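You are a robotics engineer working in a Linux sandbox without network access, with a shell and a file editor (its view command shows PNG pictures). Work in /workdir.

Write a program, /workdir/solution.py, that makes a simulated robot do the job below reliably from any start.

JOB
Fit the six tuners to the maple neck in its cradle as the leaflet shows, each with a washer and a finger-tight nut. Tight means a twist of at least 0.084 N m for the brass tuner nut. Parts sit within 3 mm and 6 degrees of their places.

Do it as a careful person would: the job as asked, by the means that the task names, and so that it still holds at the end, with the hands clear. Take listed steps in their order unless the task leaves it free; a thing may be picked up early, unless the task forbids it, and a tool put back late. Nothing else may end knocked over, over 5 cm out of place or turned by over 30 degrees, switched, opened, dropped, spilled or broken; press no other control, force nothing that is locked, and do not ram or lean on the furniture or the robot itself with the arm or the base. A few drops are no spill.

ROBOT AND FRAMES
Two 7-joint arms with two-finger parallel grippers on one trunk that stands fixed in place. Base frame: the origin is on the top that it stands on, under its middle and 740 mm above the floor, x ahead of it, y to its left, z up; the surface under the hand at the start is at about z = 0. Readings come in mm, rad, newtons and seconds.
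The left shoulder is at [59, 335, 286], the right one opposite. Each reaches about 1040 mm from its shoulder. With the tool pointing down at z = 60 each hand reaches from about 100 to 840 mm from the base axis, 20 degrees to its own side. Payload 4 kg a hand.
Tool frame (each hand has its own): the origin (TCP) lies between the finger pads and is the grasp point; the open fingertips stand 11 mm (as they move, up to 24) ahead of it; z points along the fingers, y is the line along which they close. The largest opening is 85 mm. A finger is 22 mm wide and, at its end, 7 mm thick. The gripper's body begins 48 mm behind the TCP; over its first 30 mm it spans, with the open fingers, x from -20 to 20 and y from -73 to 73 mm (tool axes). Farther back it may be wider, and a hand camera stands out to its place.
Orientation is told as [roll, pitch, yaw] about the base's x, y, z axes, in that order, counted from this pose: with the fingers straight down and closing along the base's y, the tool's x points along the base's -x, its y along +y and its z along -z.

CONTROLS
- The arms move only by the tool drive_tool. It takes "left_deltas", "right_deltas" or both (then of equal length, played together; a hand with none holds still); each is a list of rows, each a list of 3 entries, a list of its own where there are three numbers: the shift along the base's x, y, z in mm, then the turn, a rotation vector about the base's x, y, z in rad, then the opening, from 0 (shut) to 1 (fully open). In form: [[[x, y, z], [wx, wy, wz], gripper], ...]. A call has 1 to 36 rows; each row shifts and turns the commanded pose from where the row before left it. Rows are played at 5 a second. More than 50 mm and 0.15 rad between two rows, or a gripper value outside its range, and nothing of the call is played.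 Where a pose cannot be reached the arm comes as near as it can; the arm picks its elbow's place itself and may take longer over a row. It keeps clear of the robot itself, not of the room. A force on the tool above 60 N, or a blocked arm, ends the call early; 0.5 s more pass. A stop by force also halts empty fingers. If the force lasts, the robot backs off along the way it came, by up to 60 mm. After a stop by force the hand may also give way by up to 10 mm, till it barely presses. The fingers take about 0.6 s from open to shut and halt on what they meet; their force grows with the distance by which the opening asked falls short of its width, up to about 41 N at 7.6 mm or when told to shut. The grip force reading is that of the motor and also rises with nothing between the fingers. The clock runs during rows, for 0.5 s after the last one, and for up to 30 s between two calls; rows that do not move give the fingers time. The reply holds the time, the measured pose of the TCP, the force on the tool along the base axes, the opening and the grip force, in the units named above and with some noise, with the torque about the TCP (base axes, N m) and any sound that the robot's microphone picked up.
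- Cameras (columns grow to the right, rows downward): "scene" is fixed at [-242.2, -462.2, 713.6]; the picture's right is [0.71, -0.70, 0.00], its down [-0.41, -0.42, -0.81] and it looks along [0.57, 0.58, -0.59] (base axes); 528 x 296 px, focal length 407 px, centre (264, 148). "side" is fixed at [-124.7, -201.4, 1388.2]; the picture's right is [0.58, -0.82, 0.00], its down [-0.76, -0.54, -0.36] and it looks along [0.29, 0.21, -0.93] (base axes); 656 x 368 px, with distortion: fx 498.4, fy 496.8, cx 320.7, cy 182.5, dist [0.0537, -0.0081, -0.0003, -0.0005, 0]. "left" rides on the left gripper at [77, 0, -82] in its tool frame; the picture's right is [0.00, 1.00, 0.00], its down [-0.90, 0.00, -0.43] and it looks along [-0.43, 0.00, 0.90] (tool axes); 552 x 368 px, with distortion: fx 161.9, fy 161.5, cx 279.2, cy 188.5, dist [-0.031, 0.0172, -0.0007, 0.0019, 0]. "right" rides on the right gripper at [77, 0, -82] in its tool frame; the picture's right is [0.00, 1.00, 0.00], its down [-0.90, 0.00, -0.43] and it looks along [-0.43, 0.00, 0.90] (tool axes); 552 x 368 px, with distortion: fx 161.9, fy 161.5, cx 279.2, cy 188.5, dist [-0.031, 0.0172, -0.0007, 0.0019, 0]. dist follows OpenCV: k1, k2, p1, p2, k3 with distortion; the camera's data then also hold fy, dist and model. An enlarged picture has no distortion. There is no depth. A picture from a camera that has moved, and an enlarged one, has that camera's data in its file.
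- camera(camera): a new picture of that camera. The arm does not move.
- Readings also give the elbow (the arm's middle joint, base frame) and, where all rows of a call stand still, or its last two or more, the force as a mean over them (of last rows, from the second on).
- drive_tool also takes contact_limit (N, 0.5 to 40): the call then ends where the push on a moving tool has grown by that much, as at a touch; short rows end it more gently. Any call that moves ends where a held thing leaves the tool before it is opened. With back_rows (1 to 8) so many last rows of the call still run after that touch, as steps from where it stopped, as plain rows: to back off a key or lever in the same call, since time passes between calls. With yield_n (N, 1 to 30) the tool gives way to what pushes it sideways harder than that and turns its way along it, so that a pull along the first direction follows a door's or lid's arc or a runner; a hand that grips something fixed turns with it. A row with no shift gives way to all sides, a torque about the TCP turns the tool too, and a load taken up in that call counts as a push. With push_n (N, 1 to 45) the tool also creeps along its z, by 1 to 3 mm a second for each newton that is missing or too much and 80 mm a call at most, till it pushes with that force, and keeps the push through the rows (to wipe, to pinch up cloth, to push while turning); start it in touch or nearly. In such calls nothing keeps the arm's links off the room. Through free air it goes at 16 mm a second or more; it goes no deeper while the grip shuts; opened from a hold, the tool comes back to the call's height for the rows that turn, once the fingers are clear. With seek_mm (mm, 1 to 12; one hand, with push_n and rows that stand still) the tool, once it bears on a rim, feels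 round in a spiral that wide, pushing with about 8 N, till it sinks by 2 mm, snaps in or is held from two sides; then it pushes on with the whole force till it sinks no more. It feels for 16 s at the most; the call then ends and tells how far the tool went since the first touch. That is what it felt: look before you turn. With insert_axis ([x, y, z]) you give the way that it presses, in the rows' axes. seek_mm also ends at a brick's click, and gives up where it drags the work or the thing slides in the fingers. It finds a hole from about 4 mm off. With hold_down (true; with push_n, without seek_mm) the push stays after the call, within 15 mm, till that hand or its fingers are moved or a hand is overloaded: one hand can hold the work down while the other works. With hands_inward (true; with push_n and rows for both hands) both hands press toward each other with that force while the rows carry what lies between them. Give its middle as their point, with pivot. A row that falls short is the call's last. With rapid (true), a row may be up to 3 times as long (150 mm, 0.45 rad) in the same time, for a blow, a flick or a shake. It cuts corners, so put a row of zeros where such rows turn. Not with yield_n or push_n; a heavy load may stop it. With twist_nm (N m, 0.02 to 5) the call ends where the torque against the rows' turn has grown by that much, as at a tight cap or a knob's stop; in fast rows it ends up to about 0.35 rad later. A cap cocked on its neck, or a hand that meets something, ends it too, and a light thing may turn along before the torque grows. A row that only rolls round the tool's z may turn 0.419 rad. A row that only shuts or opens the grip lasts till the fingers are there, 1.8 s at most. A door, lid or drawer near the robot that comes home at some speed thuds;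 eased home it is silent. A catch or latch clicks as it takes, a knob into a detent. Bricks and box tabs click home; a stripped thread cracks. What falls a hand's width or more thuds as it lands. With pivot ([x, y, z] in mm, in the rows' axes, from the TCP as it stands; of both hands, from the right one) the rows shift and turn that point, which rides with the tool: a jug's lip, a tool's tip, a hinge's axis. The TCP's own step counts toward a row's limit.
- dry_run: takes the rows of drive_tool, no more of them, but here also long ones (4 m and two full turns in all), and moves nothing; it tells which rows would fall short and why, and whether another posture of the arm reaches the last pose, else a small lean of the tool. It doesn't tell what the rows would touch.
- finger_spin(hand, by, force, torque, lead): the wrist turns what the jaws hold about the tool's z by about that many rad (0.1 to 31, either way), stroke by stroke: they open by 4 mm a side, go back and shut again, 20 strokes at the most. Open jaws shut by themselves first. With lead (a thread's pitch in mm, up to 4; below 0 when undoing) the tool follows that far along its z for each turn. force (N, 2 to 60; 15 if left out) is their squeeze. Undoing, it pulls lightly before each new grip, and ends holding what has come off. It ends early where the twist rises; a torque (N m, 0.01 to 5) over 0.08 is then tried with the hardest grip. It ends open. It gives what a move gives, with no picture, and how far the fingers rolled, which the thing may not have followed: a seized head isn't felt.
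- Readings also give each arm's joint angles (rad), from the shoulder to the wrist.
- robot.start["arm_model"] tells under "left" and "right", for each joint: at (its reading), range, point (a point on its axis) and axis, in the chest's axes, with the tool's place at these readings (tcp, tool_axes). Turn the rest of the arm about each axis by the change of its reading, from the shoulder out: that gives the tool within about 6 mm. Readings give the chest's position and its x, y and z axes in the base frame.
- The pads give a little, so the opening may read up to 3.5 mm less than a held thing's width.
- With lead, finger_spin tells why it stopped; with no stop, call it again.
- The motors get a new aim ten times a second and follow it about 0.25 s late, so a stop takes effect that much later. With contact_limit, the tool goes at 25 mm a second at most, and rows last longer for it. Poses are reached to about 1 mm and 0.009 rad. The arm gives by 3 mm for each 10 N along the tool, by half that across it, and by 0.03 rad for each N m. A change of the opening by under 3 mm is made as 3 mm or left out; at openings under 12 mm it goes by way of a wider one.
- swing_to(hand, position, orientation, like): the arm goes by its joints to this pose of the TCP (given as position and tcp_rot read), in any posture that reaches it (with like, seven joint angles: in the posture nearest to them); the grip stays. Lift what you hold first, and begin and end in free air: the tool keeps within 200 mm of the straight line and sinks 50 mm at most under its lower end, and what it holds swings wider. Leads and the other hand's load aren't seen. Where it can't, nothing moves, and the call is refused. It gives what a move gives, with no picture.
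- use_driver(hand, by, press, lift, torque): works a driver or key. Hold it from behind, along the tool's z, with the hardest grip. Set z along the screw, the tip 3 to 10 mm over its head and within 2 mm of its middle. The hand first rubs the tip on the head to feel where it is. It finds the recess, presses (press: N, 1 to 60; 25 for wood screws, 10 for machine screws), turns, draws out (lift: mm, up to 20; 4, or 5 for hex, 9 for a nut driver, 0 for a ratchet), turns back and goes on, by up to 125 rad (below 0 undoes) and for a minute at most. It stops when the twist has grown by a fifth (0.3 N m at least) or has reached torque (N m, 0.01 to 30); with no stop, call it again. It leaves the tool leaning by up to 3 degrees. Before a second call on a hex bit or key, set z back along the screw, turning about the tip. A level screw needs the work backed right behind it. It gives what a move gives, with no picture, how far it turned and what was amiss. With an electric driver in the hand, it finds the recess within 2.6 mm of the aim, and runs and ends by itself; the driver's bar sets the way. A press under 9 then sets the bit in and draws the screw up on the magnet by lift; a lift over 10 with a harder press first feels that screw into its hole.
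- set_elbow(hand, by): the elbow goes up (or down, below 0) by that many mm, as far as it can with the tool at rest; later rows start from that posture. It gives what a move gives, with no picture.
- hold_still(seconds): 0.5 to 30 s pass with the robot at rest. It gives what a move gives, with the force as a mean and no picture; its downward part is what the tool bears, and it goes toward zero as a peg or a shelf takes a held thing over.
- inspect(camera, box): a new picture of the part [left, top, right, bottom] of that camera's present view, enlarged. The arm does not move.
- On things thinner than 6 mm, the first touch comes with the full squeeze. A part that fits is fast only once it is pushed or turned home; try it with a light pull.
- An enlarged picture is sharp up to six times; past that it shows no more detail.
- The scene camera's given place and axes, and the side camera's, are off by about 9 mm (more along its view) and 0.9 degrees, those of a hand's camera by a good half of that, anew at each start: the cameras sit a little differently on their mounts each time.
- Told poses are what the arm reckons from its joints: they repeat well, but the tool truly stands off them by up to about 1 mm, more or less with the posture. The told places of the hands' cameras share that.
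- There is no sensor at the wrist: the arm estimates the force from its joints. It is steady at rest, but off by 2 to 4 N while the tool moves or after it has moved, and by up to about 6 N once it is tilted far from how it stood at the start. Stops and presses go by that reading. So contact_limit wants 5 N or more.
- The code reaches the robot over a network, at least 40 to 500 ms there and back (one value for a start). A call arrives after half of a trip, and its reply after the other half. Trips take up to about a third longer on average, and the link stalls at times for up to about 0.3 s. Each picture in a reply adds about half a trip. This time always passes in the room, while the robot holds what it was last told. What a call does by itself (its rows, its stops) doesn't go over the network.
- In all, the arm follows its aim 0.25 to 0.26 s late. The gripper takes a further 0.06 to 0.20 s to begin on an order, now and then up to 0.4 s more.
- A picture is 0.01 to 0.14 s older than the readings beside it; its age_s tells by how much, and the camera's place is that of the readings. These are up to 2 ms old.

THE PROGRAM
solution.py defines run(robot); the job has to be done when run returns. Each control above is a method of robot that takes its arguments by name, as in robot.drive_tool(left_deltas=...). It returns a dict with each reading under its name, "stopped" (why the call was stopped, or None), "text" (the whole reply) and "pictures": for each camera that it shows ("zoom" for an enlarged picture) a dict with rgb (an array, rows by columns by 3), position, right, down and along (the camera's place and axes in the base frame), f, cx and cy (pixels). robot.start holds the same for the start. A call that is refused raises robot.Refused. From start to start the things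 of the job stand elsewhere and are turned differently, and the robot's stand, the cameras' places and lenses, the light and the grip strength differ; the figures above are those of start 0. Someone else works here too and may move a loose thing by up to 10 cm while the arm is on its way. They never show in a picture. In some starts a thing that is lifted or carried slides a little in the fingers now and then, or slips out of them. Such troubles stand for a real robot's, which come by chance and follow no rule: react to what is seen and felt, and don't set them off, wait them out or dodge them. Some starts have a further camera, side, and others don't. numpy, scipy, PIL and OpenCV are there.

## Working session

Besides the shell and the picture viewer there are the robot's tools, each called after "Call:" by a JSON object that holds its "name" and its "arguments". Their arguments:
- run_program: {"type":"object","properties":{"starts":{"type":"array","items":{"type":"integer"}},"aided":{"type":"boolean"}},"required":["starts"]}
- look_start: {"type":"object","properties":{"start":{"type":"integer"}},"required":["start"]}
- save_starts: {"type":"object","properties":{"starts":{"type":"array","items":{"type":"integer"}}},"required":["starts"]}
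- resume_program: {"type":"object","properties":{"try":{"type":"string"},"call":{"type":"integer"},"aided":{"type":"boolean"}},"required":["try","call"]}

Start 0 reads:
t: 0.0
left_position: [413.3, 201.2, 290.3]
left_tcp_rot: [0.0, 0.0, 0.0]
left_force: [0.0, 0.0, 0.0]
left_torque: [0.0, 0.0, 0.0]
left_gripper_width: 85.1
left_finger_force: 0.1
left_joint angles: [-0.232, 0.258, -0.733, 1.688, 0.182, 1.265, 2.602]
left_elbow: [159.1, 361.1, 693.8]
right_position: [443.6, -121.1, 303.6]
right_tcp_rot: [0.0, 0.0, 0.0]
right_force: [0.0, 0.0, 0.0]
right_torque: [0.0, 0.0, 0.0]
right_gripper_width: 85.1
right_finger_force: 0.1
right_joint angles: [0.044, 0.391, -0.665, 1.471, 0.243, 1.363, 2.419]
right_elbow: [217.0, -329.8, 676.0]
chest position: [0.2, -0.2, 285.8]
chest axes: [[1.0, 0.0, 0.0], [0.0, 1.0, 0.0], [0.0, 0.0, 1.0]]
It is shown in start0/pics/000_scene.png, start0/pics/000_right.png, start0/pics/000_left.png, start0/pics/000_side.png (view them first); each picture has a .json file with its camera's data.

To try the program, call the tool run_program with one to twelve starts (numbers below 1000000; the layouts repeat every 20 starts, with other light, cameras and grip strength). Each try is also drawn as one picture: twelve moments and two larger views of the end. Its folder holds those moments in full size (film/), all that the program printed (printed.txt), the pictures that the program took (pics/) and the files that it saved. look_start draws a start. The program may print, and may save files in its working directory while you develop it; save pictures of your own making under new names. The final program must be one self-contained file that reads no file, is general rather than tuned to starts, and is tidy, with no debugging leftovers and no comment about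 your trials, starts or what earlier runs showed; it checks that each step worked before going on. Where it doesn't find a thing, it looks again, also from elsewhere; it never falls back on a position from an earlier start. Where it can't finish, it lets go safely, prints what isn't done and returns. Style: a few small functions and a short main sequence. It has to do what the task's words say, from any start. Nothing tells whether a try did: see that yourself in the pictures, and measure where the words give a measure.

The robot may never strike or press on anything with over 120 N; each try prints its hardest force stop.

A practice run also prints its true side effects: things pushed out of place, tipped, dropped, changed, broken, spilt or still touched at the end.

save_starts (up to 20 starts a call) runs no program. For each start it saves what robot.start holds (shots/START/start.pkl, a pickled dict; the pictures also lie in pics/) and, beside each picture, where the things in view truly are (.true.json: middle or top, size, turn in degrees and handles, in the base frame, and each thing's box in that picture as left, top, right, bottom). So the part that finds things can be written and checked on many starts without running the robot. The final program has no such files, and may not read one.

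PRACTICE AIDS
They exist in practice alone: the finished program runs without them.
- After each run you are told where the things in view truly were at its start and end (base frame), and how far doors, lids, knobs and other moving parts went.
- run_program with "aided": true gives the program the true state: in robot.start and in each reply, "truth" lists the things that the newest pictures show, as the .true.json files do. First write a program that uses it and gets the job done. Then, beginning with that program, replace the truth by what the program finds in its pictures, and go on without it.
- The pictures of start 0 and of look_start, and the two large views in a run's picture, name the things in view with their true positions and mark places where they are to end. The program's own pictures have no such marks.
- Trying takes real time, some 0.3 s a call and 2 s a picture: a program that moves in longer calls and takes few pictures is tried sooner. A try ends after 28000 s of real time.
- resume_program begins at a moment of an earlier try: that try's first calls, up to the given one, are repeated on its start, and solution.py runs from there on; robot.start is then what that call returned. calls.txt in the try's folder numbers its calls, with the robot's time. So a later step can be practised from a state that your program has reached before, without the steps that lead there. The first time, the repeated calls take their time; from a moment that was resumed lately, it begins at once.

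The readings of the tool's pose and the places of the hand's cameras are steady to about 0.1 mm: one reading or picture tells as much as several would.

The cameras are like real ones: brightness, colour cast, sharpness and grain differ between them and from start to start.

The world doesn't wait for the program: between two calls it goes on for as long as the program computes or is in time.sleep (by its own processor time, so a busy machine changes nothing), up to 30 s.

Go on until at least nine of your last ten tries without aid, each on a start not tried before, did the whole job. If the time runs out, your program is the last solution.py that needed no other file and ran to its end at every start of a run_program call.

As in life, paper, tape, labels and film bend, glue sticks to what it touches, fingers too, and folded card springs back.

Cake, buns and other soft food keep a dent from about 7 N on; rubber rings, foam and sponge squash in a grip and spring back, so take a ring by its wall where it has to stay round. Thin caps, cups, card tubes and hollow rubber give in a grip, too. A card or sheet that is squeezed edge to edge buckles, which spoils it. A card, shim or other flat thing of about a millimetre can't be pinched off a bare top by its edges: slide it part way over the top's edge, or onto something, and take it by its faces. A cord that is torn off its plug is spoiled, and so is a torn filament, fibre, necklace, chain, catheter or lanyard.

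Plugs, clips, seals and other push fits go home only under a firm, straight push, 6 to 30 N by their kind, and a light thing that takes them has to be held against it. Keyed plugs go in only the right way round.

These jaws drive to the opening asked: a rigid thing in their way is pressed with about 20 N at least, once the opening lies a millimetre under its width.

```bash
cd /workdir; ls -laR . | head -60; for f in start0/pics/*.json; do echo $f; cat $f; echo; done; nproc; free -g; python3 -V; pip list 2>/dev/null
```

```text
.:
total 16
drwxr-xr-x  4 agent agent 4096 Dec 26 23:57 .
drwxr-xr-x 22 root  root  4096 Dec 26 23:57 ..
drwxr-xr-x  2 agent agent 4096 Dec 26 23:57 pics
drwxr-xr-x  3 agent agent 4096 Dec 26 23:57 start0

./pics:
total 8
drwxr-xr-x 2 agent agent 4096 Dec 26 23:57 .
drwxr-xr-x 4 agent agent 4096 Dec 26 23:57 ..

./start0:
total 12
drwxr-xr-x 3 agent agent 4096 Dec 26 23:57 .
drwxr-xr-x 4 agent agent 4096 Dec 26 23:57 ..
drwxr-xr-x 2 agent agent 4096 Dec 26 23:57 pics

./start0/pics:
total 1276
drwxr-xr-x 2 agent agent   4096 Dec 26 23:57 .
drwxr-xr-x 3 agent agent   4096 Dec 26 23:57 ..
-rw-r--r-- 1 agent agent    270 Jan  1  1970 000_left.json
-rw-r--r-- 1 agent agent 289712 Jan  1  1970 000_left.png
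-rw-r--r-- 1 agent agent    271 Jan  1  1970 000_right.json
-rw-r--r-- 1 agent agent 356161 Jan  1  1970 000_right.png
-rw-r--r-- 1 agent agent    196 Jan  1  1970 000_scene.json
-rw-r--r-- 1 agent agent 272068 Jan  1  1970 000_scene.png
-rw-r--r-- 1 agent agent    277 Jan  1  1970 000_side.json
-rw-r--r-- 1 agent agent 356994 Jan  1  1970 000_side.png
start0/pics/000_left.json
{"position": [336.3, 201.2, 372.6], "right": [-0.0004, 1.0, 0.0004], "down": [0.9031, 0.0002, 0.4295], "along": [0.4295, 0.0005, -0.9031], "f": 161.9, "cx": 279.2, "cy": 188.5, "fy": 161.5, "dist": [-0.031, 0.0172, -0.0007, 0.0019, 0], "model": "radial", "age_s": 0.096}
start0/pics/000_right.json
{"position": [367.8, -121.5, 386.2], "right": [-0.0011, 1.0, 0.0002], "down": [0.9029, 0.0009, 0.4298], "along": [0.4298, 0.0008, -0.9029], "f": 161.9, "cx": 279.2, "cy": 188.5, "fy": 161.5, "dist": [-0.031, 0.0172, -0.0007, 0.0019, 0], "model": "radial", "age_s": 0.099}
start0/pics/000_scene.json
{"position": [-242.2, -462.2, 713.6], "right": [0.7149, -0.6993, 0.0], "down": [-0.4105, -0.4196, -0.8096], "along": [0.5661, 0.5787, -0.587], "f": 406.6, "cx": 264.0, "cy": 148.0, "age_s": 0.112}
start0/pics/000_side.json
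{"position": [-124.7, -201.4, 1388.2], "right": [0.5793, -0.8151, 0.0], "down": [-0.762, -0.5415, -0.3551], "along": [0.2895, 0.2057, -0.9348], "f": 498.4, "cx": 320.7, "cy": 182.5, "fy": 496.8, "dist": [0.0537, -0.0081, -0.0003, -0.0005, 0], "model": "radial", "age_s": 0.098}
2
               total        used        free      shared  buff/cache   available
Mem:               3           0           3           0           0           3
Swap:              0           0           0
Python 3.13.15
```

View /workdir/start0/pics/000_scene.png

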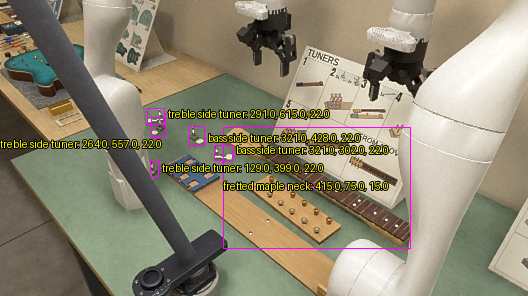

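View /workdir/start0/pics/000_right.png

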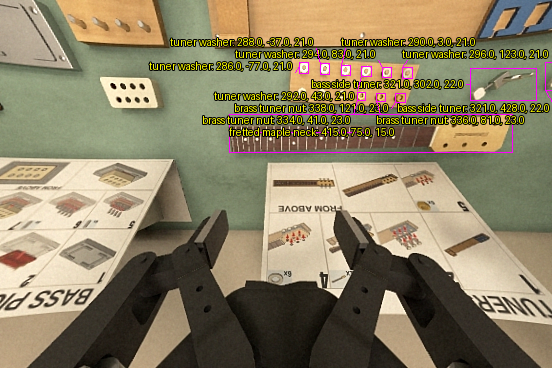

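View /workdir/start0/pics/000_left.png

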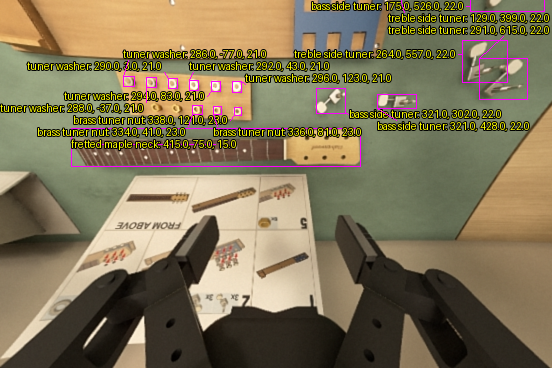

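View /workdir/start0/pics/000_side.png

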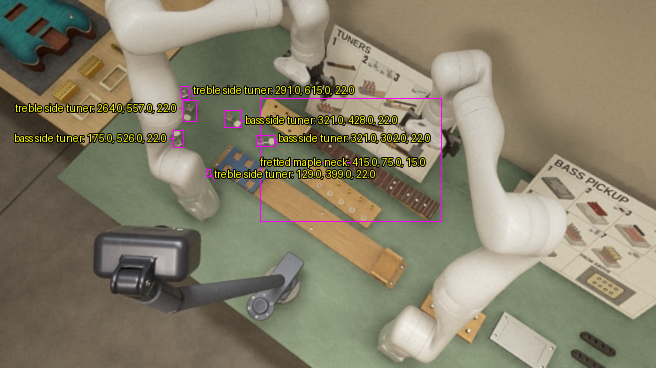

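Call:
{"name": "save_starts", "arguments": {"starts": [0,1,2,3,4,5,6,7,8,9,10,11,12,13,14,15,16,17,18,19]}}

```text
shots/0: start.pkl, pics/000_scene.true.json, pics/000_right.true.json, pics/000_left.true.json, pics/000_side.true.json
shots/1: start.pkl, pics/000_scene.true.json, pics/000_right.true.json, pics/000_left.true.json, pics/000_side.true.json
shots/2: start.pkl, pics/000_scene.true.json, pics/000_right.true.json, pics/000_left.true.json, pics/000_side.true.json
shots/3: start.pkl, pics/000_scene.true.json, pics/000_right.true.json, pics/000_left.true.json, pics/000_side.true.json
shots/4: start.pkl, pics/000_scene.true.json, pics/000_right.true.json, pics/000_left.true.json, pics/000_side.true.json
shots/5: start.pkl, pics/000_scene.true.json, pics/000_right.true.json, pics/000_left.true.json, pics/000_side.true.json
shots/6: start.pkl, pics/000_scene.true.json, pics/000_right.true.json, pics/000_left.true.json, pics/000_side.true.json
shots/7: start.pkl, pics/000_scene.true.json, pics/000_right.true.json, pics/000_left.true.json, pics/000_side.true.json
shots/8: start.pkl, pics/000_scene.true.json, pics/000_right.true.json, pics/000_left.true.json, pics/000_side.true.json
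shots/9: start.pkl, pics/000_scene.true.json, pics/000_right.true.json, pics/000_left.true.json, pics/000_side.true.json
shots/10: start.pkl, pics/000_scene.true.json, pics/000_right.true.json, pics/000_left.true.json, pics/000_side.true.json
shots/11: start.pkl, pics/000_scene.true.json, pics/000_right.true.json, pics/000_left.true.json, pics/000_side.true.json
shots/12: start.pkl, pics/000_scene.true.json, pics/000_right.true.json, pics/000_left.true.json, pics/000_side.true.json
shots/13: start.pkl, pics/000_scene.true.json, pics/000_right.true.json, pics/000_left.true.json, pics/000_side.true.json
shots/14: start.pkl, pics/000_scene.true.json, pics/000_right.true.json, pics/000_left.true.json, pics/000_side.true.json
shots/15: start.pkl, pics/000_scene.true.json, pics/000_right.true.json, pics/000_left.true.json, pics/000_side.true.json
shots/16: start.pkl, pics/000_scene.true.json, pics/000_right.true.json, pics/000_left.true.json, pics/000_side.true.json
shots/17: start.pkl, pics/000_scene.true.json, pics/000_right.true.json, pics/000_left.true.json, pics/000_side.true.json
shots/18: start.pkl, pics/000_scene.true.json, pics/000_right.true.json, pics/000_left.true.json, pics/000_side.true.json
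shots/19: start.pkl, pics/000_scene.true.json, pics/000_right.true.json, pics/000_left.true.json, pics/000_side.true.json
```

```bash
cd /workdir; ls -R shots | head -40; python3 -c "import numpy, scipy, cv2, PIL; print(numpy.__version__, scipy.__version__, cv2.__version__, PIL.__version__)"; python3 -c "import matplotlib" ; python3 -c "import torch"; python3 -c "import sklearn"; python3 -c "import skimage"; which gcc g++ cc
```

```text
shots:
0
1
10
11
12
13
14
15
16
17
18
19
2
3
4
5
6
7
8
9

shots/0:
pics
start.pkl

shots/0/pics:
000_left.json
000_left.png
000_left.true.json
000_right.json
000_right.png
000_right.true.json
000_scene.json
000_scene.png
000_scene.true.json
000_side.json
000_side.png
000_side.true.json

2.3.5 1.16.1 4.12.0 12.3.0Traceback (most recent call last):
  File "<string>", line 1, in <module>
    import matplotlib
ModuleNotFoundError: No module named 'matplotlib'
Traceback (most recent call last):
  File "<string>", line 1, in <module>
    import torch
ModuleNotFoundError: No module named 'torch'
Traceback (most recent call last):
  File "<string>", line 1, in <module>
    import sklearn
ModuleNotFoundError: No module named 'sklearn'
Traceback (most recent call last):
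  File "<string>", line 1, in <module>
    import skimage
ModuleNotFoundError: No module named 'skimage'
which: no gcc in (/usr/local/sbin:/usr/local/bin:/usr/sbin:/usr/bin:/sbin:/bin)
which: no g++ in (/usr/local/sbin:/usr/local/bin:/usr/sbin:/usr/bin:/sbin:/bin)
which: no cc in (/usr/local/sbin:/usr/local/bin:/usr/sbin:/usr/bin:/sbin:/bin)
```

```bash
cd /workdir; cat shots/0/pics/000_left.true.json; echo; cat shots/0/pics/000_side.true.json; echo; python3 -c "
import pickle
d=pickle.load(open('shots/0/start.pkl','rb'))
for k,v in d.items():
    if k=='pictures':
        for c,p in v.items(): print(c,{a:(b if a!='rgb' else b.shape) for a,b in p.items()})
    else: print(k,repr(v))
"
```

```text
{"time_s": 0.0, "things": [{"name": "fretted maple neck", "centre": [415.0, 75.0, 15.0], "size": [619.0, 78.0, 30.0], "yaw": -89.0, "tilt": 0, "foot_top_z": [0.0, 30.0], "box": [71, 128, 360, 166]}, {"name": "bass side tuner", "centre": [321.0, 302.0, 22.0], "size": [26.0, 53.0, 44.0], "yaw": -135.0, "tilt": 0, "foot_top_z": [0.0, 45.0], "box": [316, 88, 345, 113]}, {"name": "tuner washer", "centre": [296.0, 123.0, 21.0], "size": [16.0, 16.0, 2.0], "yaw": -93.0, "tilt": 0, "foot_top_z": [20.0, 22.0], "box": [232, 81, 241, 92]}, {"name": "bass side tuner", "centre": [321.0, 428.0, 22.0], "size": [26.0, 53.0, 44.0], "yaw": -177.0, "tilt": 0, "foot_top_z": [0.0, 45.0], "box": [377, 94, 416, 108]}, {"name": "tuner washer", "centre": [294.0, 83.0, 21.0], "size": [16.0, 16.0, 2.0], "yaw": -93.0, "tilt": 0, "foot_top_z": [20.0, 22.0], "box": [211, 81, 220, 91]}, {"name": "bass side tuner", "centre": [175.0, 526.0, 22.0], "size": [26.0, 53.0, 44.0], "yaw": -33.0, "tilt": 0, "foot_top_z": [0.0, 45.0], "box": [470, -68, 544, 11]}, {"name": "tuner washer", "centre": [292.0, 43.0, 21.0],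 "size": [16.0, 16.0, 2.0], "yaw": -93.0, "tilt": 0, "foot_top_z": [20.0, 22.0], "box": [189, 80, 198, 90]}, {"name": "treble side tuner", "centre": [291.0, 615.0, 22.0], "size": [26.0, 53.0, 44.0], "yaw": -121.0, "tilt": 0, "foot_top_z": [0.0, 45.0], "box": [479, 58, 527, 99]}, {"name": "tuner washer", "centre": [290.0, 3.0, 21.0], "size": [16.0, 16.0, 2.0], "yaw": -93.0, "tilt": 0, "foot_top_z": [20.0, 22.0], "box": [168, 78, 177, 88]}, {"name": "treble side tuner", "centre": [264.0, 557.0, 22.0], "size": [26.0, 53.0, 44.0], "yaw": -76.0, "tilt": 0, "foot_top_z": [0.0, 45.0], "box": [462, 40, 507, 82]}, {"name": "tuner washer", "centre": [288.0, -37.0, 21.0], "size": [16.0, 16.0, 2.0], "yaw": -93.0, "tilt": 0, "foot_top_z": [20.0, 22.0], "box": [146, 77, 156, 87]}, {"name": "treble side tuner", "centre": [129.0, 399.0, 22.0], "size": [26.0, 53.0, 44.0], "yaw": -150.0, "tilt": 0, "foot_top_z": [0.0, 45.0], "box": [393, -43, 415, -26]}, {"name": "tuner washer", "centre": [286.0, -77.0, 21.0], "size": [16.0, 16.0, 2.0], "yaw": -93.0, "tilt": 0, "foot_top_z": [20.0, 22.0], "box": [123, 76, 134, 86]}, {"name": "brass tuner nut", "centre": [338.0, 121.0, 23.0], "size": [13.0, 15.0, 6.0], "yaw": -93.0, "tilt": 0, "foot_top_z": [20.0, 26.0], "box": [234, 107, 241, 115]}, {"name": "brass tuner nut", "centre": [336.0, 81.0, 23.0], "size": [13.0, 15.0, 6.0], "yaw": -93.0, "tilt": 0, "foot_top_z": [20.0, 26.0], "box": [213, 106, 221, 114]}, {"name": "brass tuner nut", "centre": [334.0, 41.0, 23.0], "size": [13.0, 15.0, 6.0], "yaw": -93.0, "tilt": 0, "foot_top_z": [20.0, 26.0], "box": [192, 105, 202, 114]}]}
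{"time_s": 0.0, "things": [{"name": "fretted maple neck", "centre": [415.0, 75.0, 15.0], "size": [619.0, 78.0, 30.0], "yaw": -89.0, "tilt": 0, "foot_top_z": [0.0, 30.0], "box": [260, 98, 441, 221]}, {"name": "bass side tuner", "centre": [321.0, 302.0, 22.0], "size": [26.0, 53.0, 44.0], "yaw": -135.0, "tilt": 0, "foot_top_z": [0.0, 45.0], "box": [256, 135, 274, 146]}, {"name": "tuner washer", "centre": [296.0, 123.0, 21.0], "size": [16.0, 16.0, 2.0], "yaw": -93.0, "tilt": 0, "foot_top_z": [20.0, 22.0]}, {"name": "bass side tuner", "centre": [321.0, 428.0, 22.0], "size": [26.0, 53.0, 44.0], "yaw": -177.0, "tilt": 0, "foot_top_z": [0.0, 45.0], "box": [224, 110, 241, 127]}, {"name": "tuner washer", "centre": [294.0, 83.0, 21.0], "size": [16.0, 16.0, 2.0], "yaw": -93.0, "tilt": 0, "foot_top_z": [20.0, 22.0]}, {"name": "bass side tuner", "centre": [175.0, 526.0, 22.0], "size": [26.0, 53.0, 44.0], "yaw": -33.0, "tilt": 0, "foot_top_z": [0.0, 45.0], "box": [173, 130, 183, 147]}, {"name": "tuner washer", "centre": [292.0, 43.0, 21.0], "size": [16.0, 16.0, 2.0], "yaw": -93.0, "tilt": 0, "foot_top_z": [20.0, 22.0]}, {"name": "treble side tuner", "centre": [291.0, 615.0, 22.0], "size": [26.0, 53.0, 44.0], "yaw": -121.0, "tilt": 0, "foot_top_z": [0.0, 45.0], "box": [181, 86, 189, 99]}, {"name": "tuner washer", "centre": [290.0, 3.0, 21.0], "size": [16.0, 16.0, 2.0], "yaw": -93.0, "tilt": 0, "foot_top_z": [20.0, 22.0]}, {"name": "treble side tuner", "centre": [264.0, 557.0, 22.0], "size": [26.0, 53.0, 44.0], "yaw": -76.0, "tilt": 0, "foot_top_z": [0.0, 45.0], "box": [183, 100, 196, 121]}, {"name": "tuner washer", "centre": [288.0, -37.0, 21.0], "size": [16.0, 16.0, 2.0], "yaw": -93.0, "tilt": 0, "foot_top_z": [20.0, 22.0]}, {"name": "treble side tuner", "centre": [129.0, 399.0, 22.0],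 "size": [26.0, 53.0, 44.0], "yaw": -150.0, "tilt": 0, "foot_top_z": [0.0, 45.0], "box": [206, 169, 210, 176]}, {"name": "tuner washer", "centre": [286.0, -77.0, 21.0], "size": [16.0, 16.0, 2.0], "yaw": -93.0, "tilt": 0, "foot_top_z": [20.0, 22.0]}, {"name": "brass tuner nut", "centre": [338.0, 121.0, 23.0], "size": [13.0, 15.0, 6.0], "yaw": -93.0, "tilt": 0, "foot_top_z": [20.0, 26.0]}, {"name": "brass tuner nut", "centre": [336.0, 81.0, 23.0], "size": [13.0, 15.0, 6.0], "yaw": -93.0, "tilt": 0, "foot_top_z": [20.0, 26.0]}, {"name": "brass tuner nut", "centre": [334.0, 41.0, 23.0], "size": [13.0, 15.0, 6.0], "yaw": -93.0, "tilt": 0, "foot_top_z": [20.0, 26.0]}]}
stopped None
text 't: 0.0\nleft_position: [413.3, 201.2, 290.3]\nleft_tcp_rot: [0.0, 0.0, 0.0]\nleft_force: [0.0, 0.0, 0.0]\nleft_torque: [0.0, 0.0, 0.0]\nleft_gripper_width: 85.1\nleft_finger_force: 0.1\nleft_joint angles: [-0.232, 0.258, -0.733, 1.688, 0.182, 1.265, 2.602]\nleft_elbow: [159.1, 361.1, 693.8]\nright_position: [443.6, -121.1, 303.6]\nright_tcp_rot: [0.0, 0.0, 0.0]\nright_force: [0.0, 0.0, 0.0]\nright_torque: [0.0, 0.0, 0.0]\nright_gripper_width: 85.1\nright_finger_force: 0.1\nright_joint angles: [0.044, 0.391, -0.665, 1.471, 0.243, 1.363, 2.419]\nright_elbow: [217.0, -329.8, 676.0]\nchest position: [0.2, -0.2, 285.8]\nchest axes: [[1.0, 0.0, 0.0], [0.0, 1.0, 0.0], [0.0, 0.0, 1.0]]'
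t 0.0
left_position [413.3, 201.2, 290.3]
left_tcp_rot [0.0, 0.0, 0.0]
left_force [0.0, 0.0, 0.0]
left_torque [0.0, 0.0, 0.0]
left_gripper_width 85.1
left_finger_force 0.1
left_joint angles [-0.232, 0.258, -0.733, 1.688, 0.182, 1.265, 2.602]
left_elbow [159.1, 361.1, 693.8]
right_position [443.6, -121.1, 303.6]
right_tcp_rot [0.0, 0.0, 0.0]
right_force [0.0, 0.0, 0.0]
right_torque [0.0, 0.0, 0.0]
right_gripper_width 85.1
right_finger_force 0.1
right_joint angles [0.044, 0.391, -0.665, 1.471, 0.243, 1.363, 2.419]
right_elbow [217.0, -329.8, 676.0]
chest position [0.2, -0.2, 285.8]
chest axes [[1.0, 0.0, 0.0], [0.0, 1.0, 0.0], [0.0, 0.0, 1.0]]
scene {'position': array([-242.2, -462.2,  713.6]), 'right': array([ 0.7149, -0.6993,  0.    ]), 'down': array([-0.4105, -0.4196, -0.8096]), 'along': array([ 0.5661,  0.5787, -0.587 ]), 'f': 406.6, 'cx': 264.0, 'cy': 148.0, 'age_s': 0.112, 'rgb': (296, 528, 3)}
right {'position': array([ 367.8, -121.5,  386.2]), 'right': array([-1.1e-03,  1.0e+00,  2.0e-04]), 'down': array([9.029e-01, 9.000e-04, 4.298e-01]), 'along': array([ 4.298e-01,  8.000e-04, -9.029e-01]), 'f': 161.9, 'cx': 279.2, 'cy': 188.5, 'fy': 161.5, 'dist': array([-0.031 ,  0.0172, -0.0007,  0.0019,  0.    ]), 'model': 'radial', 'age_s': 0.099, 'rgb': (368, 552, 3)}
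left {'position': array([336.3, 201.2, 372.6]), 'right': array([-4.e-04,  1.e+00,  4.e-04]), 'down': array([9.031e-01, 2.000e-04, 4.295e-01]), 'along': array([ 4.295e-01,  5.000e-04, -9.031e-01]), 'f': 161.9, 'cx': 279.2, 'cy': 188.5, 'fy': 161.5, 'dist': array([-0.031 ,  0.0172, -0.0007,  0.0019,  0.    ]), 'model': 'radial', 'age_s': 0.096, 'rgb': (368, 552, 3)}
side {'position': array([-124.7, -201.4, 1388.2]), 'right': array([ 0.5793, -0.8151,  0.    ]), 'down': array([-0.762 , -0.5415, -0.3551]), 'along': array([ 0.2895,  0.2057, -0.9348]), 'f': 498.4, 'cx': 320.7, 'cy': 182.5, 'fy': 496.8, 'dist': array([ 0.0537, -0.0081, -0.0003, -0.0005,  0.    ]), 'model': 'radial', 'age_s': 0.098, 'rgb': (368, 656, 3)}
arm_model {'left': {'at': [-0.23213, 0.25918, -0.73286, 1.68704, 0.18099, 1.26519, 2.60298], 'range': [[-3.05433, 3.05433], [-2.19911, 2.19911], [-3.05433, 3.05433], [0.03491, 2.53073], [-3.05433, 3.05433], [-2.04204, 2.04204], [-3.05433, 3.05433]], 'point': [[60.0, 330.0, -128.3], [58.8, 335.2, 0.0], [109.8, 353.8, 203.4], [159.3, 360.7, 407.8], [327.0, 253.1, 346.1], [413.6, 201.1, 314.2], [413.4, 201.0, 146.8]], 'axis': [[0.0, 0.0, -1.0], [-0.23, 0.9732, 0.0], [0.2494, 0.059, 0.9666], [0.4584, 0.8721, -0.1715], [0.8184, -0.4894, -0.3013], [0.5132, 0.8582, 0.0001], [-0.0003, 0.0003, -1.0]], 'slides': [False, False, False, False, False, False, False], 'tcp': [413.4, 201.1, 4.7], 'tool_axes': [[-1.0, 0.0004, 0.0003], [0.0004, 1.0, 0.0003], [-0.0003, 0.0003, -1.0]]}, 'right': {'at': [0.04381, 0.39078, -0.66567, 1.47079, 0.24278, 1.3631, 2.41903], 'range': [[-3.05433, 3.05433], [-2.19911, 2.19911], [-3.05433, 3.05433], [0.03491, 2.53073], [-3.05433, 3.05433], [-2.04204, 2.04204], [-3.05433, 3.05433]], 'point': [[60.0, -330.0, -128.3], [60.2, -335.4, 0.0], [140.6, -338.2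, 194.6], [216.8, -329.9, 390.6], [365.9, -190.1, 349.2], [443.5, -121.4, 327.4], [443.5, -121.2, 159.9]], 'axis': [[0.0, 0.0, 1.0], [-0.0438, 0.999, 0.0], [-0.3806, -0.0167, -0.9246], [-0.6049, 0.7607, 0.2353], [-0.734, -0.6473, 0.2058], [-0.6614, 0.75, 0.0], [-0.0002, -0.0002, 1.0]], 'slides': [False, False, False, False, False, False, False], 'tcp': [443.5, -121.2, 17.9], 'tool_axes': [[-1.0, -0.0001, -0.0002], [-0.0001, 1.0, 0.0002], [0.0002, 0.0002, -1.0]]}}
```

```bash
cd /workdir; mkdir -p dev view; cat > dev/mont.py <<'E'
import sys,cv2,numpy as np
def mont(files,out,cols=2,scale=1.0,labels=True):
    ims=[]
    for f in files:
        im=cv2.imread(f) if isinstance(f,str) else f
        if im is None: im=np.zeros((100,100,3),np.uint8)
        im=cv2.resize(im,None,fx=scale,fy=scale,interpolation=cv2.INTER_CUBIC if scale>1 else cv2.INTER_AREA)
        if labels and isinstance(f,str): cv2.putText(im,f[-34:],(3,12),0,0.4,(0,255,255),1)
        ims.append(im)
    h=max(i.shape[0] for i in ims);w=max(i.shape[1] for i in ims)
    rows=(len(ims)+cols-1)//cols
    M=np.zeros((rows*h,cols*w,3),np.uint8)
    for k,i in enumerate(ims): M[k//cols*h:k//cols*h+i.shape[0],k%cols*w:k%cols*w+i.shape[1]]=i
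    cv2.imwrite(out,M)
if __name__=='__main__':
    mont(sys.argv[4:],sys.argv[1],int(sys.argv[2]),float(sys.argv[3]))
E
python3 dev/mont.py view/a.png 3 1 shots/{0,1,2,3,4,5,6,7,8,9,10,11}/pics/000_side.png
python3 - <<'E'
import json,glob
for s in range(20):
    seen={}
    for c in ['scene','side','left','right']:
        try: d=json.load(open(f'/workdir/shots/{s}/pics/000_{c}.true.json'))
        except: continue
        for t in d['things']: seen[(t['name'],tuple(t['centre']))]=t
    print('---',s)
    names={}
    for (n,c),t in seen.items(): names.setdefault(n,[]).append((*[int(x) for x in c],int(t['yaw']))+((t['tilt'],) if t['tilt'] else ()))
    for n,v in names.items(): print('  ',n,v if 'nut' not in n and 'washer' not in n else (len(v),v[0],v[-1]))
E
```

```text
--- 0
   fretted maple neck [(415, 75, 15, -89)]
   bass side tuner [(321, 302, 22, -135), (321, 428, 22, -177), (175, 526, 22, -33)]
   tuner washer (6, (296, 123, 21, -93), (286, -77, 21, -93))
   treble side tuner [(291, 615, 22, -121), (264, 557, 22, -76), (129, 399, 22, -150)]
   brass tuner nut (3, (338, 121, 23, -93), (334, 41, 23, -93))
--- 1
   fretted maple neck [(419, 314, 15, -89)]
   bass side tuner [(328, 489, 22, 105), (318, 752, 22, 155), (41, 733, 22, -78)]
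   tuner washer (6, (284, 368, 21, -91), (283, 168, 21, -91))
   treble side tuner [(164, 876, 22, 53), (109, 633, 22, 178), (338, 844, 22, -168)]
   brass tuner nut (3, (326, 367, 23, -91), (326, 287, 23, -91))
--- 2
   fretted maple neck [(371, 273, 15, -91)]
   bass side tuner [(125, 690, 22, -101), (282, 821, 22, -79), (272, 513, 22, 125)]
   tuner washer (6, (249, 440, 21, -93), (238, 240, 21, -93))
   treble side tuner [(-38, 663, 22, -58), (242, 673, 22, 22), (167, 822, 22, 161)]
   brass tuner nut (3, (291, 438, 23, -93), (287, 358, 23, -93))
--- 3
   fretted maple neck [(467, 45, 15, -88)]
   bass side tuner [(156, 302, 22, -153), (260, 443, 22, 57), (148, 583, 22, 91)]
   tuner washer (6, (346, 80, 21, -90), (346, -120, 21, -90))
   treble side tuner [(374, 438, 22, -14), (358, 190, 22, -47), (300, 546, 22, 172)]
   brass tuner nut (3, (388, 80, 23, -90), (388, 0, 23, -90))
--- 4
   fretted maple neck [(412, 358, 15, -90)]
   bass side tuner [(299, 538, 22, 24), (362, 841, 22, 20), (382, 762, 22, -104)]
   tuner washer (6, (292, 377, 21, -89), (295, 177, 21, -89))
   treble side tuner [(266, 852, 22, -105), (22, 659, 22, -53), (24, 750, 22, -20)]
   brass tuner nut (3, (334, 378, 23, -89), (335, 298, 23, -89))
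--- 5
   fretted maple neck [(462, -28, 15, -90)]
   bass side tuner [(153, 285, 22, 166), (204, 554, 22, -8), (380, 168, 22, -85)]
   tuner washer (6, (336, 93, 21, -91), (333, -107, 21, -91))
   treble side tuner [(264, 569, 22, 22), (278, 414, 22, 7), (333, 428, 22, 180)]
   brass tuner nut (3, (378, 92, 23, -91), (377, 12, 23, -91))
--- 6
   fretted maple neck [(465, 113, 15, -89)]
   bass side tuner [(368, 307, 22, 76), (460, 502, 22, -123), (555, 465, 22, -18)]
   tuner washer (6, (336, 174, 21, -88), (344, -26, 21, -88))
   treble side tuner [(30, 481, 22, -47), (304, 502, 22, 91), (122, 437, 22, -33)]
   brass tuner nut (3, (378, 176, 23, -88), (381, 96, 23, -88))
--- 7
   fretted maple neck [(471, -26, 15, -89)]
   bass side tuner [(376, 180, 22, 4), (118, 232, 22, 117), (430, 475, 22, 11)]
   tuner washer (6, (340, 61, 21, -90), (340, -139, 21, -90))
   treble side tuner [(210, 396, 22, -174), (386, 324, 22, 104), (272, 511, 22, 0)]
   brass tuner nut (3, (382, 61, 23, -90), (382, -19, 23, -90))
--- 8
   fretted maple neck [(424, 68, 15, -90)]
   bass side tuner [(460, 490, 22, 12), (188, 550, 22, 75), (273, 521, 22, 19)]
   tuner washer (6, (305, 126, 21, -92), (299, -74, 21, -92))
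   treble side tuner [(326, 271, 22, -42), (104, 197, 22, -146), (229, 439, 22, -47)]
   brass tuner nut (3, (347, 125, 23, -92), (345, 45, 23, -92))
--- 9
   fretted maple neck [(434, 30, 15, -90)]
   bass side tuner [(194, 432, 22, 85), (301, 601, 22, -74), (248, 503, 22, -125)]
   tuner washer (6, (314, 102, 21, -91), (311, -98, 21, -91))
   treble side tuner [(334, 358, 22, -39), (129, 224, 22, -10), (396, 448, 22, 117)]
   brass tuner nut (3, (356, 101, 23, -91), (355, 21, 23, -91))
--- 10
   fretted maple neck [(370, 343, 15, -88)]
   bass side tuner [(281, 560, 22, 178), (53, 893, 22, -139), (9, 503, 22, 147)]
   tuner washer (6, (240, 473, 21, -91), (238, 273, 21, -91))
   treble side tuner [(199, 763, 22, -113), (26, 801, 22, 68), (282, 873, 22, 11)]
   brass tuner nut (3, (282, 472, 23, -91), (281, 392, 23, -91))
--- 11
   fretted maple neck [(429, -26, 15, -90)]
   bass side tuner [(63, 219, 22, 158), (316, 277, 22, -14), (34, 444, 22, 173)]
   tuner washer (6, (304, 31, 21, -94), (290, -168, 21, -94))
   treble side tuner [(317, 121, 22, -137), (156, 459, 22, -122), (296, 365, 22, 6)]
   brass tuner nut (3, (346, 29, 23, -94), (340, -51, 23, -94))
--- 12
   fretted maple neck [(433, 85, 15, -90)]
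   bass side tuner [(285, 435, 22, 142), (112, 474, 22, 72), (431, 450, 22, 119)]
   tuner washer (6, (300, 87, 21, -86), (314, -112, 21, -86))
   treble side tuner [(354, 262, 22, -162), (213, 520, 22, -47), (121, 597, 22, -163)]
   brass tuner nut (3, (341, 90, 23, -86), (347, 11, 23, -86))
--- 13
   fretted maple neck [(370, 331, 15, -91)]
   bass side tuner [(441, 753, 22, 49), (116, 914, 22, 64), (278, 908, 22, 157)]
   tuner washer (6, (243, 400, 21, -89), (248, 200, 21, -89))
   treble side tuner [(4, 731, 22, 143), (270, 630, 22, -72), (256, 696, 22, 172)]
   brass tuner nut (3, (285, 401, 23, -89), (287, 321, 23, -89))
--- 14
   fretted maple neck [(379, 406, 15, -91)]
   bass side tuner [(273, 829, 22, 107), (108, 798, 22, 109), (267, 547, 22, -160)]
   tuner washer (6, (252, 420, 21, -91), (248, 220, 21, -91))
   treble side tuner [(277, 923, 22, 127), (-21, 531, 22, -114), (-44, 450, 22, -72)]
   brass tuner nut (3, (294, 419, 23, -91), (293, 339, 23, -91))
--- 15
   fretted maple neck [(481, 158, 15, -89)]
   bass side tuner [(370, 295, 22, 167), (123, 143, 22, 152), (172, 365, 22, -55)]
   tuner washer (6, (362, 144, 21, -97), (338, -55, 21, -97))
   treble side tuner [(345, 370, 22, 14), (270, 559, 22, 124), (390, 666, 22, 87)]
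   brass tuner nut (3, (404, 139, 23, -97), (394, 59, 23, -97))
--- 16
   fretted maple neck [(369, 312, 15, -90)]
   bass side tuner [(-19, 678, 22, 162), (8, 598, 22, 57), (207, 819, 22, -26)]
   tuner washer (6, (252, 460, 21, -92), (243, 260, 21, -92))
   treble side tuner [(272, 555, 22, -42), (131, 773, 22, 60), (129, 917, 22, 148)]
   brass tuner nut (3, (294, 458, 23, -92), (290, 378, 23, -92))
--- 17
   fretted maple neck [(417, 298, 15, -90)]
   bass side tuner [(297, 463, 22, -67), (305, 645, 22, -68), (194, 759, 22, 104)]
   tuner washer (6, (288, 364, 21, -86), (300, 165, 21, -86))
   treble side tuner [(63, 588, 22, 118), (278, 766, 22, 83), (343, 901, 22, -64)]
   brass tuner nut (3, (329, 367, 23, -86), (335, 287, 23, -86))
--- 18
   fretted maple neck [(428, 382, 15, -89)]
   bass side tuner [(131, 750, 22, 46), (48, 627, 22, 99), (337, 661, 22, 140)]
   tuner washer (6, (305, 419, 21, -91), (300, 219, 21, -91))
   treble side tuner [(248, 795, 22, -140), (341, 495, 22, 86), (78, 870, 22, 53)]
   brass tuner nut (3, (347, 418, 23, -91), (345, 338, 23, -91))
--- 19
   fretted maple neck [(433, -19, 15, -90)]
   bass side tuner [(211, 480, 22, 125), (314, 529, 22, -14), (491, 489, 22, -117)]
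   tuner washer (6, (312, 132, 21, -94), (300, -68, 21, -94))
   treble side tuner [(351, 309, 22, 10), (205, 588, 22, 123), (280, 393, 22, 19)]
   brass tuner nut (3, (354, 129, 23, -94), (349, 49, 23, -94))
```

View /workdir/view/a.png

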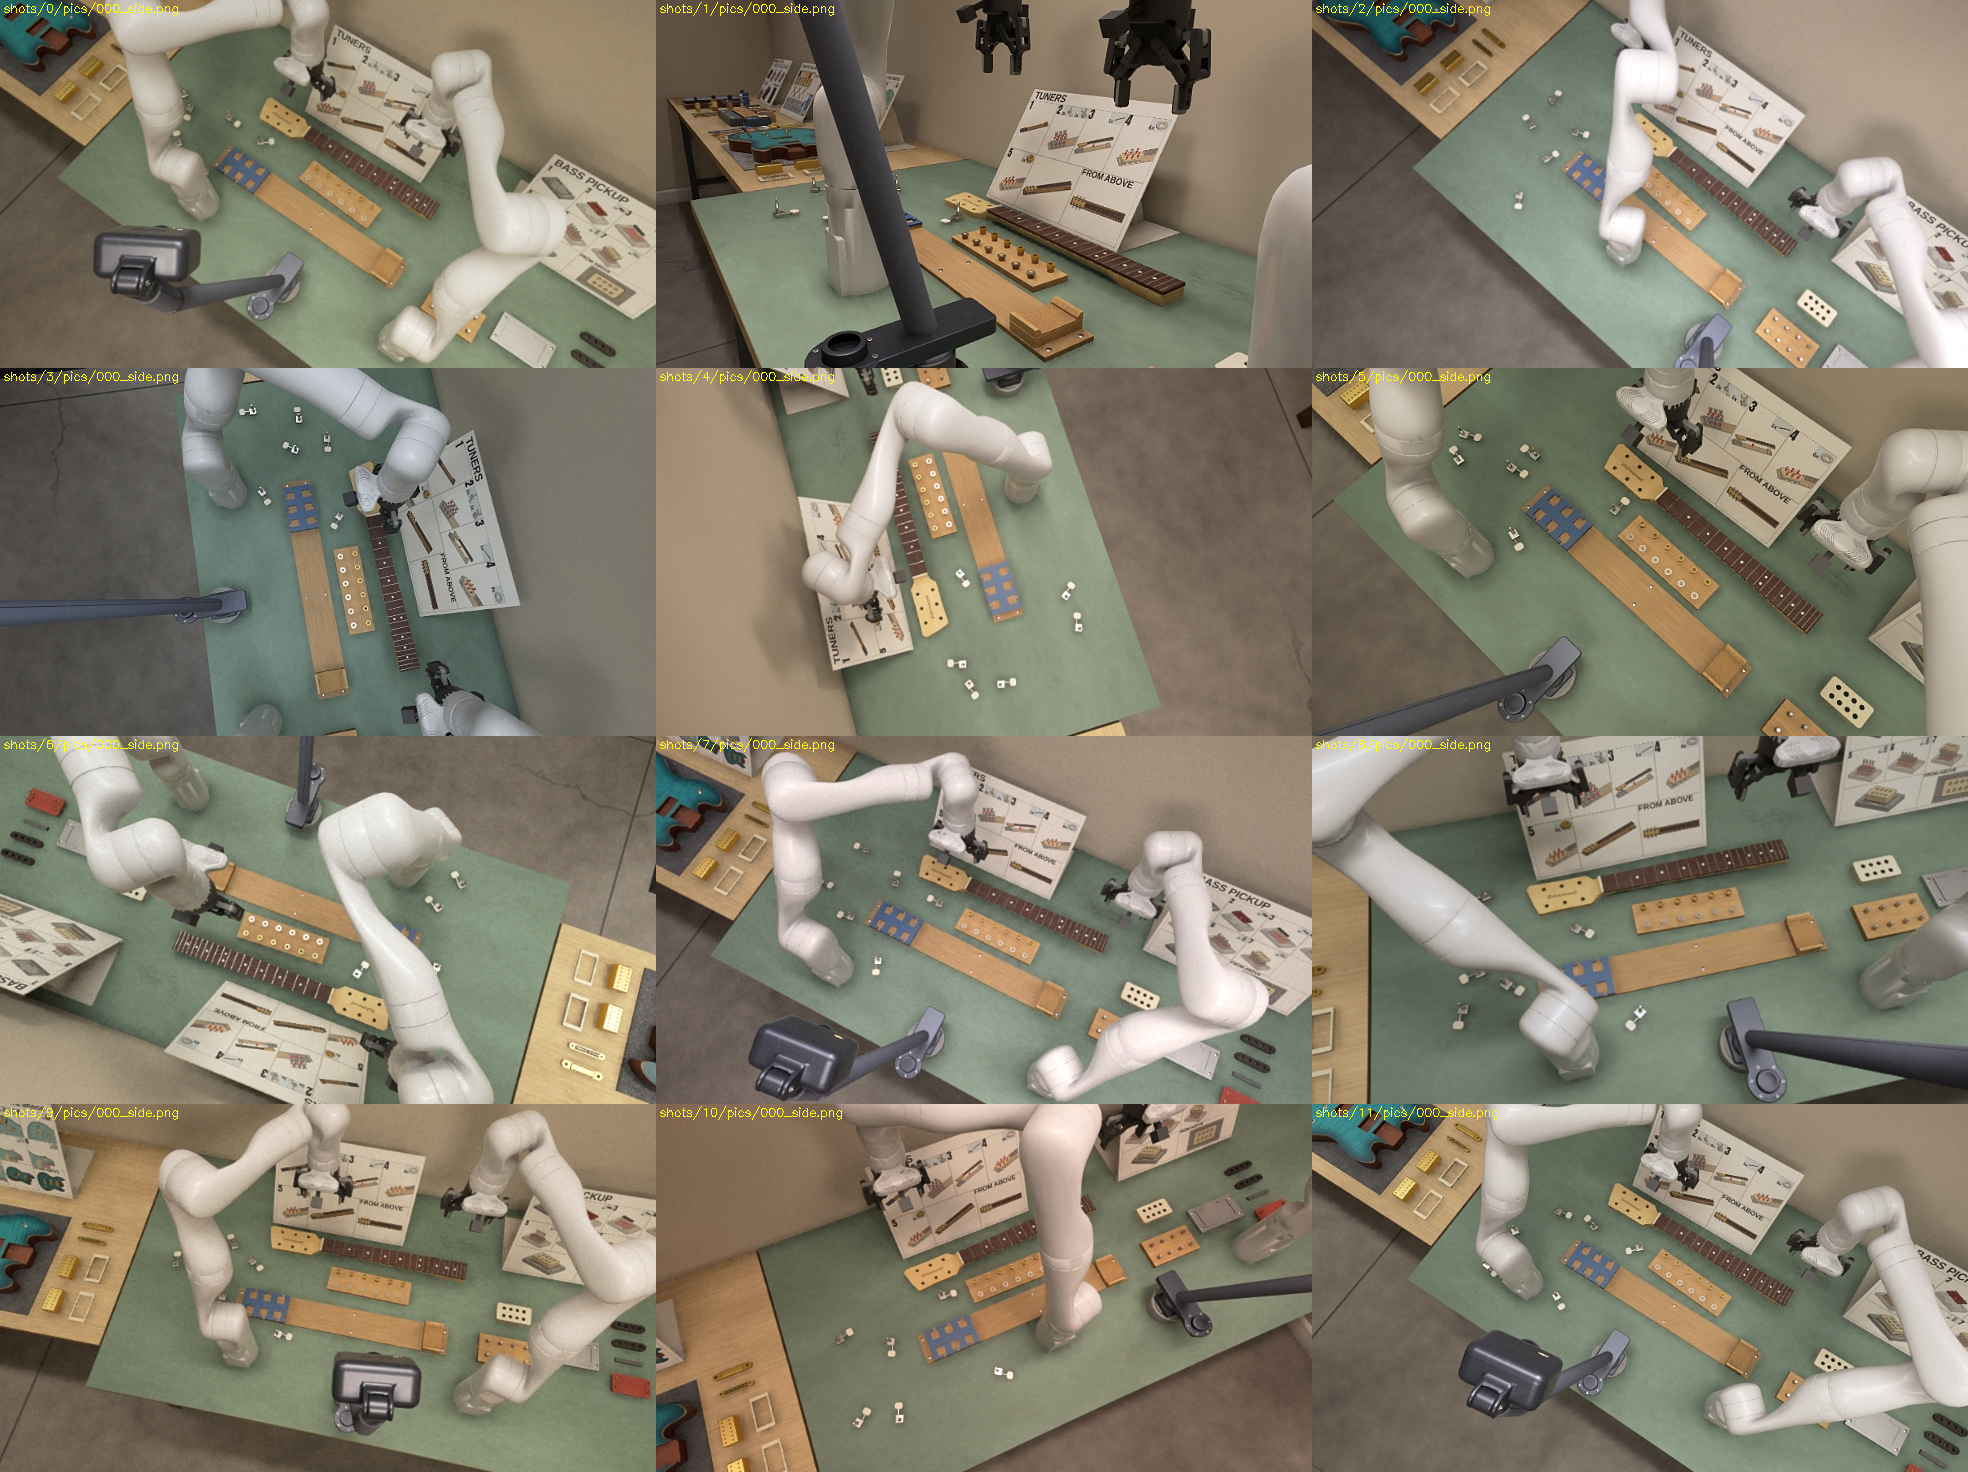

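```bash
cd /workdir; cat > solution.py <<'E'
import numpy as np, pickle, cv2
from scipy.spatial.transform import Rotation as Rot
R0=np.diag([-1.,1,-1])
def run(robot):
    st={'r':robot.start}
    def pose(h):
        r=st['r']; return np.array(r[h+'_position']), Rot.from_euler('xyz',r[h+'_tcp_rot'])
    def go(h,p,rpy=(0,0,0),g=1):
        p0,r0=pose(h); d=np.array(p)-p0; w=(Rot.from_euler('xyz',rpy)*r0.inv()).as_rotvec()
        n=int(max(np.linalg.norm(d)/45,np.linalg.norm(w)/0.14))+1
        st['r']=robot.drive_tool(**{h+'_deltas':[[list(d/n),list(w/n),g]]*n})
        print(st['r']['text']); print(st['r'].keys(), st['r']['pictures'].keys())
    def z(h,box):
        r=robot.inspect(camera=h,box=box); print(r['text'], {k:(v if k!='rgb' else v.shape) for k,v in r['pictures']['zoom'].items()})
    go('right',[400,-300,300])
    go('left',[400,120,260],(0,-0.5,0))
    z('left',[150,20,410,200])
    z('left',[170,50,290,130])
    z('left',[270,50,390,130])
    z('left',[170,120,290,200])
    z('left',[270,120,390,200])
    go('left',[260,290,160],(0,0,0))
    z('left',[200,60,360,170])
    go('left',[380,330,120],(0,0,0))
    z('left',[200,60,360,170])
    go('left',[370,80,120],(0,0,0))
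    z('left',[200,60,360,170])
    go('left',[260,-200,160],(0,0,0))
    z('left',[200,60,360,170])
E
```

```text
(no output)
```

Call:
{"name": "run_program", "arguments": {"starts": [0], "aided": true}}

```text
start 0: the program ran to its end; ended at 16 s after 15 calls; force stops 0; side effects: none; picture: runs/002_start0/film.png
truly, at the start (base frame, mm): fretted maple neck middle [415.0, 75.0, 15.0], turned -89.0 degrees; bass side tuner middle [321.0, 302.0, 22.0], turned -135.0 degrees; tuner washer middle [296.0, 123.0, 21.0], turned -93.0 degrees; bass side tuner middle [321.0, 428.0, 22.0], turned -177.0 degrees; tuner washer middle [294.0, 83.0, 21.0], turned -93.0 degrees; bass side tuner middle [175.0, 526.0, 22.0], turned -33.0 degrees; tuner washer middle [292.0, 43.0, 21.0], turned -93.0 degrees; treble side tuner middle [291.0, 615.0, 22.0], turned -121.0 degrees; tuner washer middle [290.0, 3.0, 21.0], turned -93.0 degrees; treble side tuner middle [264.0, 557.0, 22.0], turned -76.0 degrees; tuner washer middle [288.0, -37.0, 21.0], turned -93.0 degrees; treble side tuner middle [129.0, 399.0, 22.0], turned -150.0 degrees; tuner washer middle [286.0, -77.0, 21.0], turned -93.0 degrees; brass tuner nut middle [338.0, 121.0, 23.0], turned -93.0 degrees; brass tuner nut middle [336.0, 81.0, 23.0], turned -93.0 degrees; brass tuner nut middle [334.0, 41.0, 23.0], turned -93.0 degrees
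truly, at the end (base frame, mm): fretted maple neck middle [415.0, 75.0, 15.0], turned -89.0 degrees; bass side tuner middle [321.0, 302.0, 22.0], turned -135.0 degrees; tuner washer middle [296.0, 123.0, 21.0], turned -93.0 degrees; bass side tuner middle [321.0, 428.0, 22.0], turned -177.0 degrees; tuner washer middle [294.0, 83.0, 21.0], turned -93.0 degrees; bass side tuner middle [175.0, 526.0, 22.0], turned -33.0 degrees; tuner washer middle [292.0, 43.0, 21.0], turned -93.0 degrees; treble side tuner middle [291.0, 615.0, 22.0], turned -121.0 degrees; tuner washer middle [290.0, 3.0, 21.0], turned -93.0 degrees; treble side tuner middle [264.0, 557.0, 22.0], turned -76.0 degrees; tuner washer middle [288.0, -37.0, 21.0], turned -93.0 degrees; treble side tuner middle [129.0, 399.0, 22.0], turned -150.0 degrees; tuner washer middle [286.0, -77.0, 21.0], turned -93.0 degrees; brass tuner nut middle [338.0, 121.0, 23.0], turned -93.0 degrees; brass tuner nut middle [336.0, 81.0, 23.0], turned -93.0 degrees; brass tuner nut middle [334.0, 41.0, 23.0], turned -93.0 degrees
e: 0.0
right_joint angles: [-0.445, 0.136, -0.6, 1.765, 0.08, 1.265, 2.967]
right_elbow: [106.0, -359.1, 702.9]
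left joints allow a turn about the tool's z of: [1.745, -6.283]
chest position: [0.2, -0.2, 285.8]
chest axes: [[1.0, 0.0, 0.0], [0.0, 1.0, 0.0], [0.0, 0.0, 1.0]]
dict_keys(['stopped', 'text', 't', 'left_position', 'left_tcp_rot', 'left_force', 'left_torque', 'left_gripper_width', 'left_finger_force', 'left_joint angles', 'left_elbow', 'right_position', 'right_tcp_rot', 'right_force', 'right_torque', 'right_gripper_width', 'right_finger_force', 'right_joint angles', 'right_elbow', "left joints allow a turn about the tool's z of", 'chest position', 'chest axes', 'truth', 'pictures']) dict_keys([])
3.32 times; it has an f, cx and cy of its own {'position': array([293.7,  80.9, 201.6]), 'right': array([ 0.0021,  1.    , -0.0011]), 'down': array([ 0.9049, -0.0014,  0.4256]), 'along': array([ 0.4256, -0.0019, -0.9049]), 'f': 537.6, 'cx': 274.6, 'cy': 433.8, 'age_s': 0.081, 'rgb': (372, 552, 3)}
t: 15.1
left_position: [260.8, -199.9, 158.9]
left_tcp_rot: [0.009, -0.002, -0.002]
left_force: [-0.5, 0.2, 1.2]
left_torque: [-0.16, 0.05, 0.11]
left_gripper_width: 85.1
left_finger_force: 0.0
left_joint angles: [1.028, 0.768, -0.353, 1.25, 0.267, 1.176, 1.749]
left_elbow: [215.1, 84.0, 590.0]
right_position: [400.0, -300.0, 299.7]
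right_tcp_rot: [0.0, 0.0, 0.0]
right_force: [0.4, 0.1, -1.3]
right_torque: [0.08, 0.3, -0.05]
right_gripper_width: 85.1
right_finger_force: 0.1
right_joint angles: [-0.445, 0.138, -0.6, 1.763, 0.082, 1.265, 2.965]
right_elbow: [106.0, -359.1, 702.9]
left joints allow a turn about the tool's z of: [1.745, -5.585]
chest position: [0.2, -0.2, 285.8]
chest axes: [[1.0, 0.0, 0.0], [0.0, 1.0, 0.0], [0.0, 0.0, 1.0]]
dict_keys(['stopped', 'text', 't', 'left_position', 'left_tcp_rot', 'left_force', 'left_torque', 'left_gripper_width', 'left_finger_force', 'left_joint angles', 'left_elbow', 'right_position', 'right_tcp_rot', 'right_force', 'right_torque', 'right_gripper_width', 'right_finger_force', 'right_joint angles', 'right_elbow', "left joints allow a turn about the tool's z of", 'chest position', 'chest axes', 'truth', 'pictures']) dict_keys([])
3.32 times; it has an f, cx and cy of its own {'position': array([ 183.2, -200.3,  241. ]), 'right': array([0.001, 1.   , 0.004]), 'down': array([ 0.9025, -0.0027,  0.4306]), 'along': array([ 0.4307,  0.0032, -0.9025]), 'f': 537.6, 'cx': 274.6, 'cy': 433.8, 'age_s': 0.092, 'rgb': (372, 552, 3)}
```

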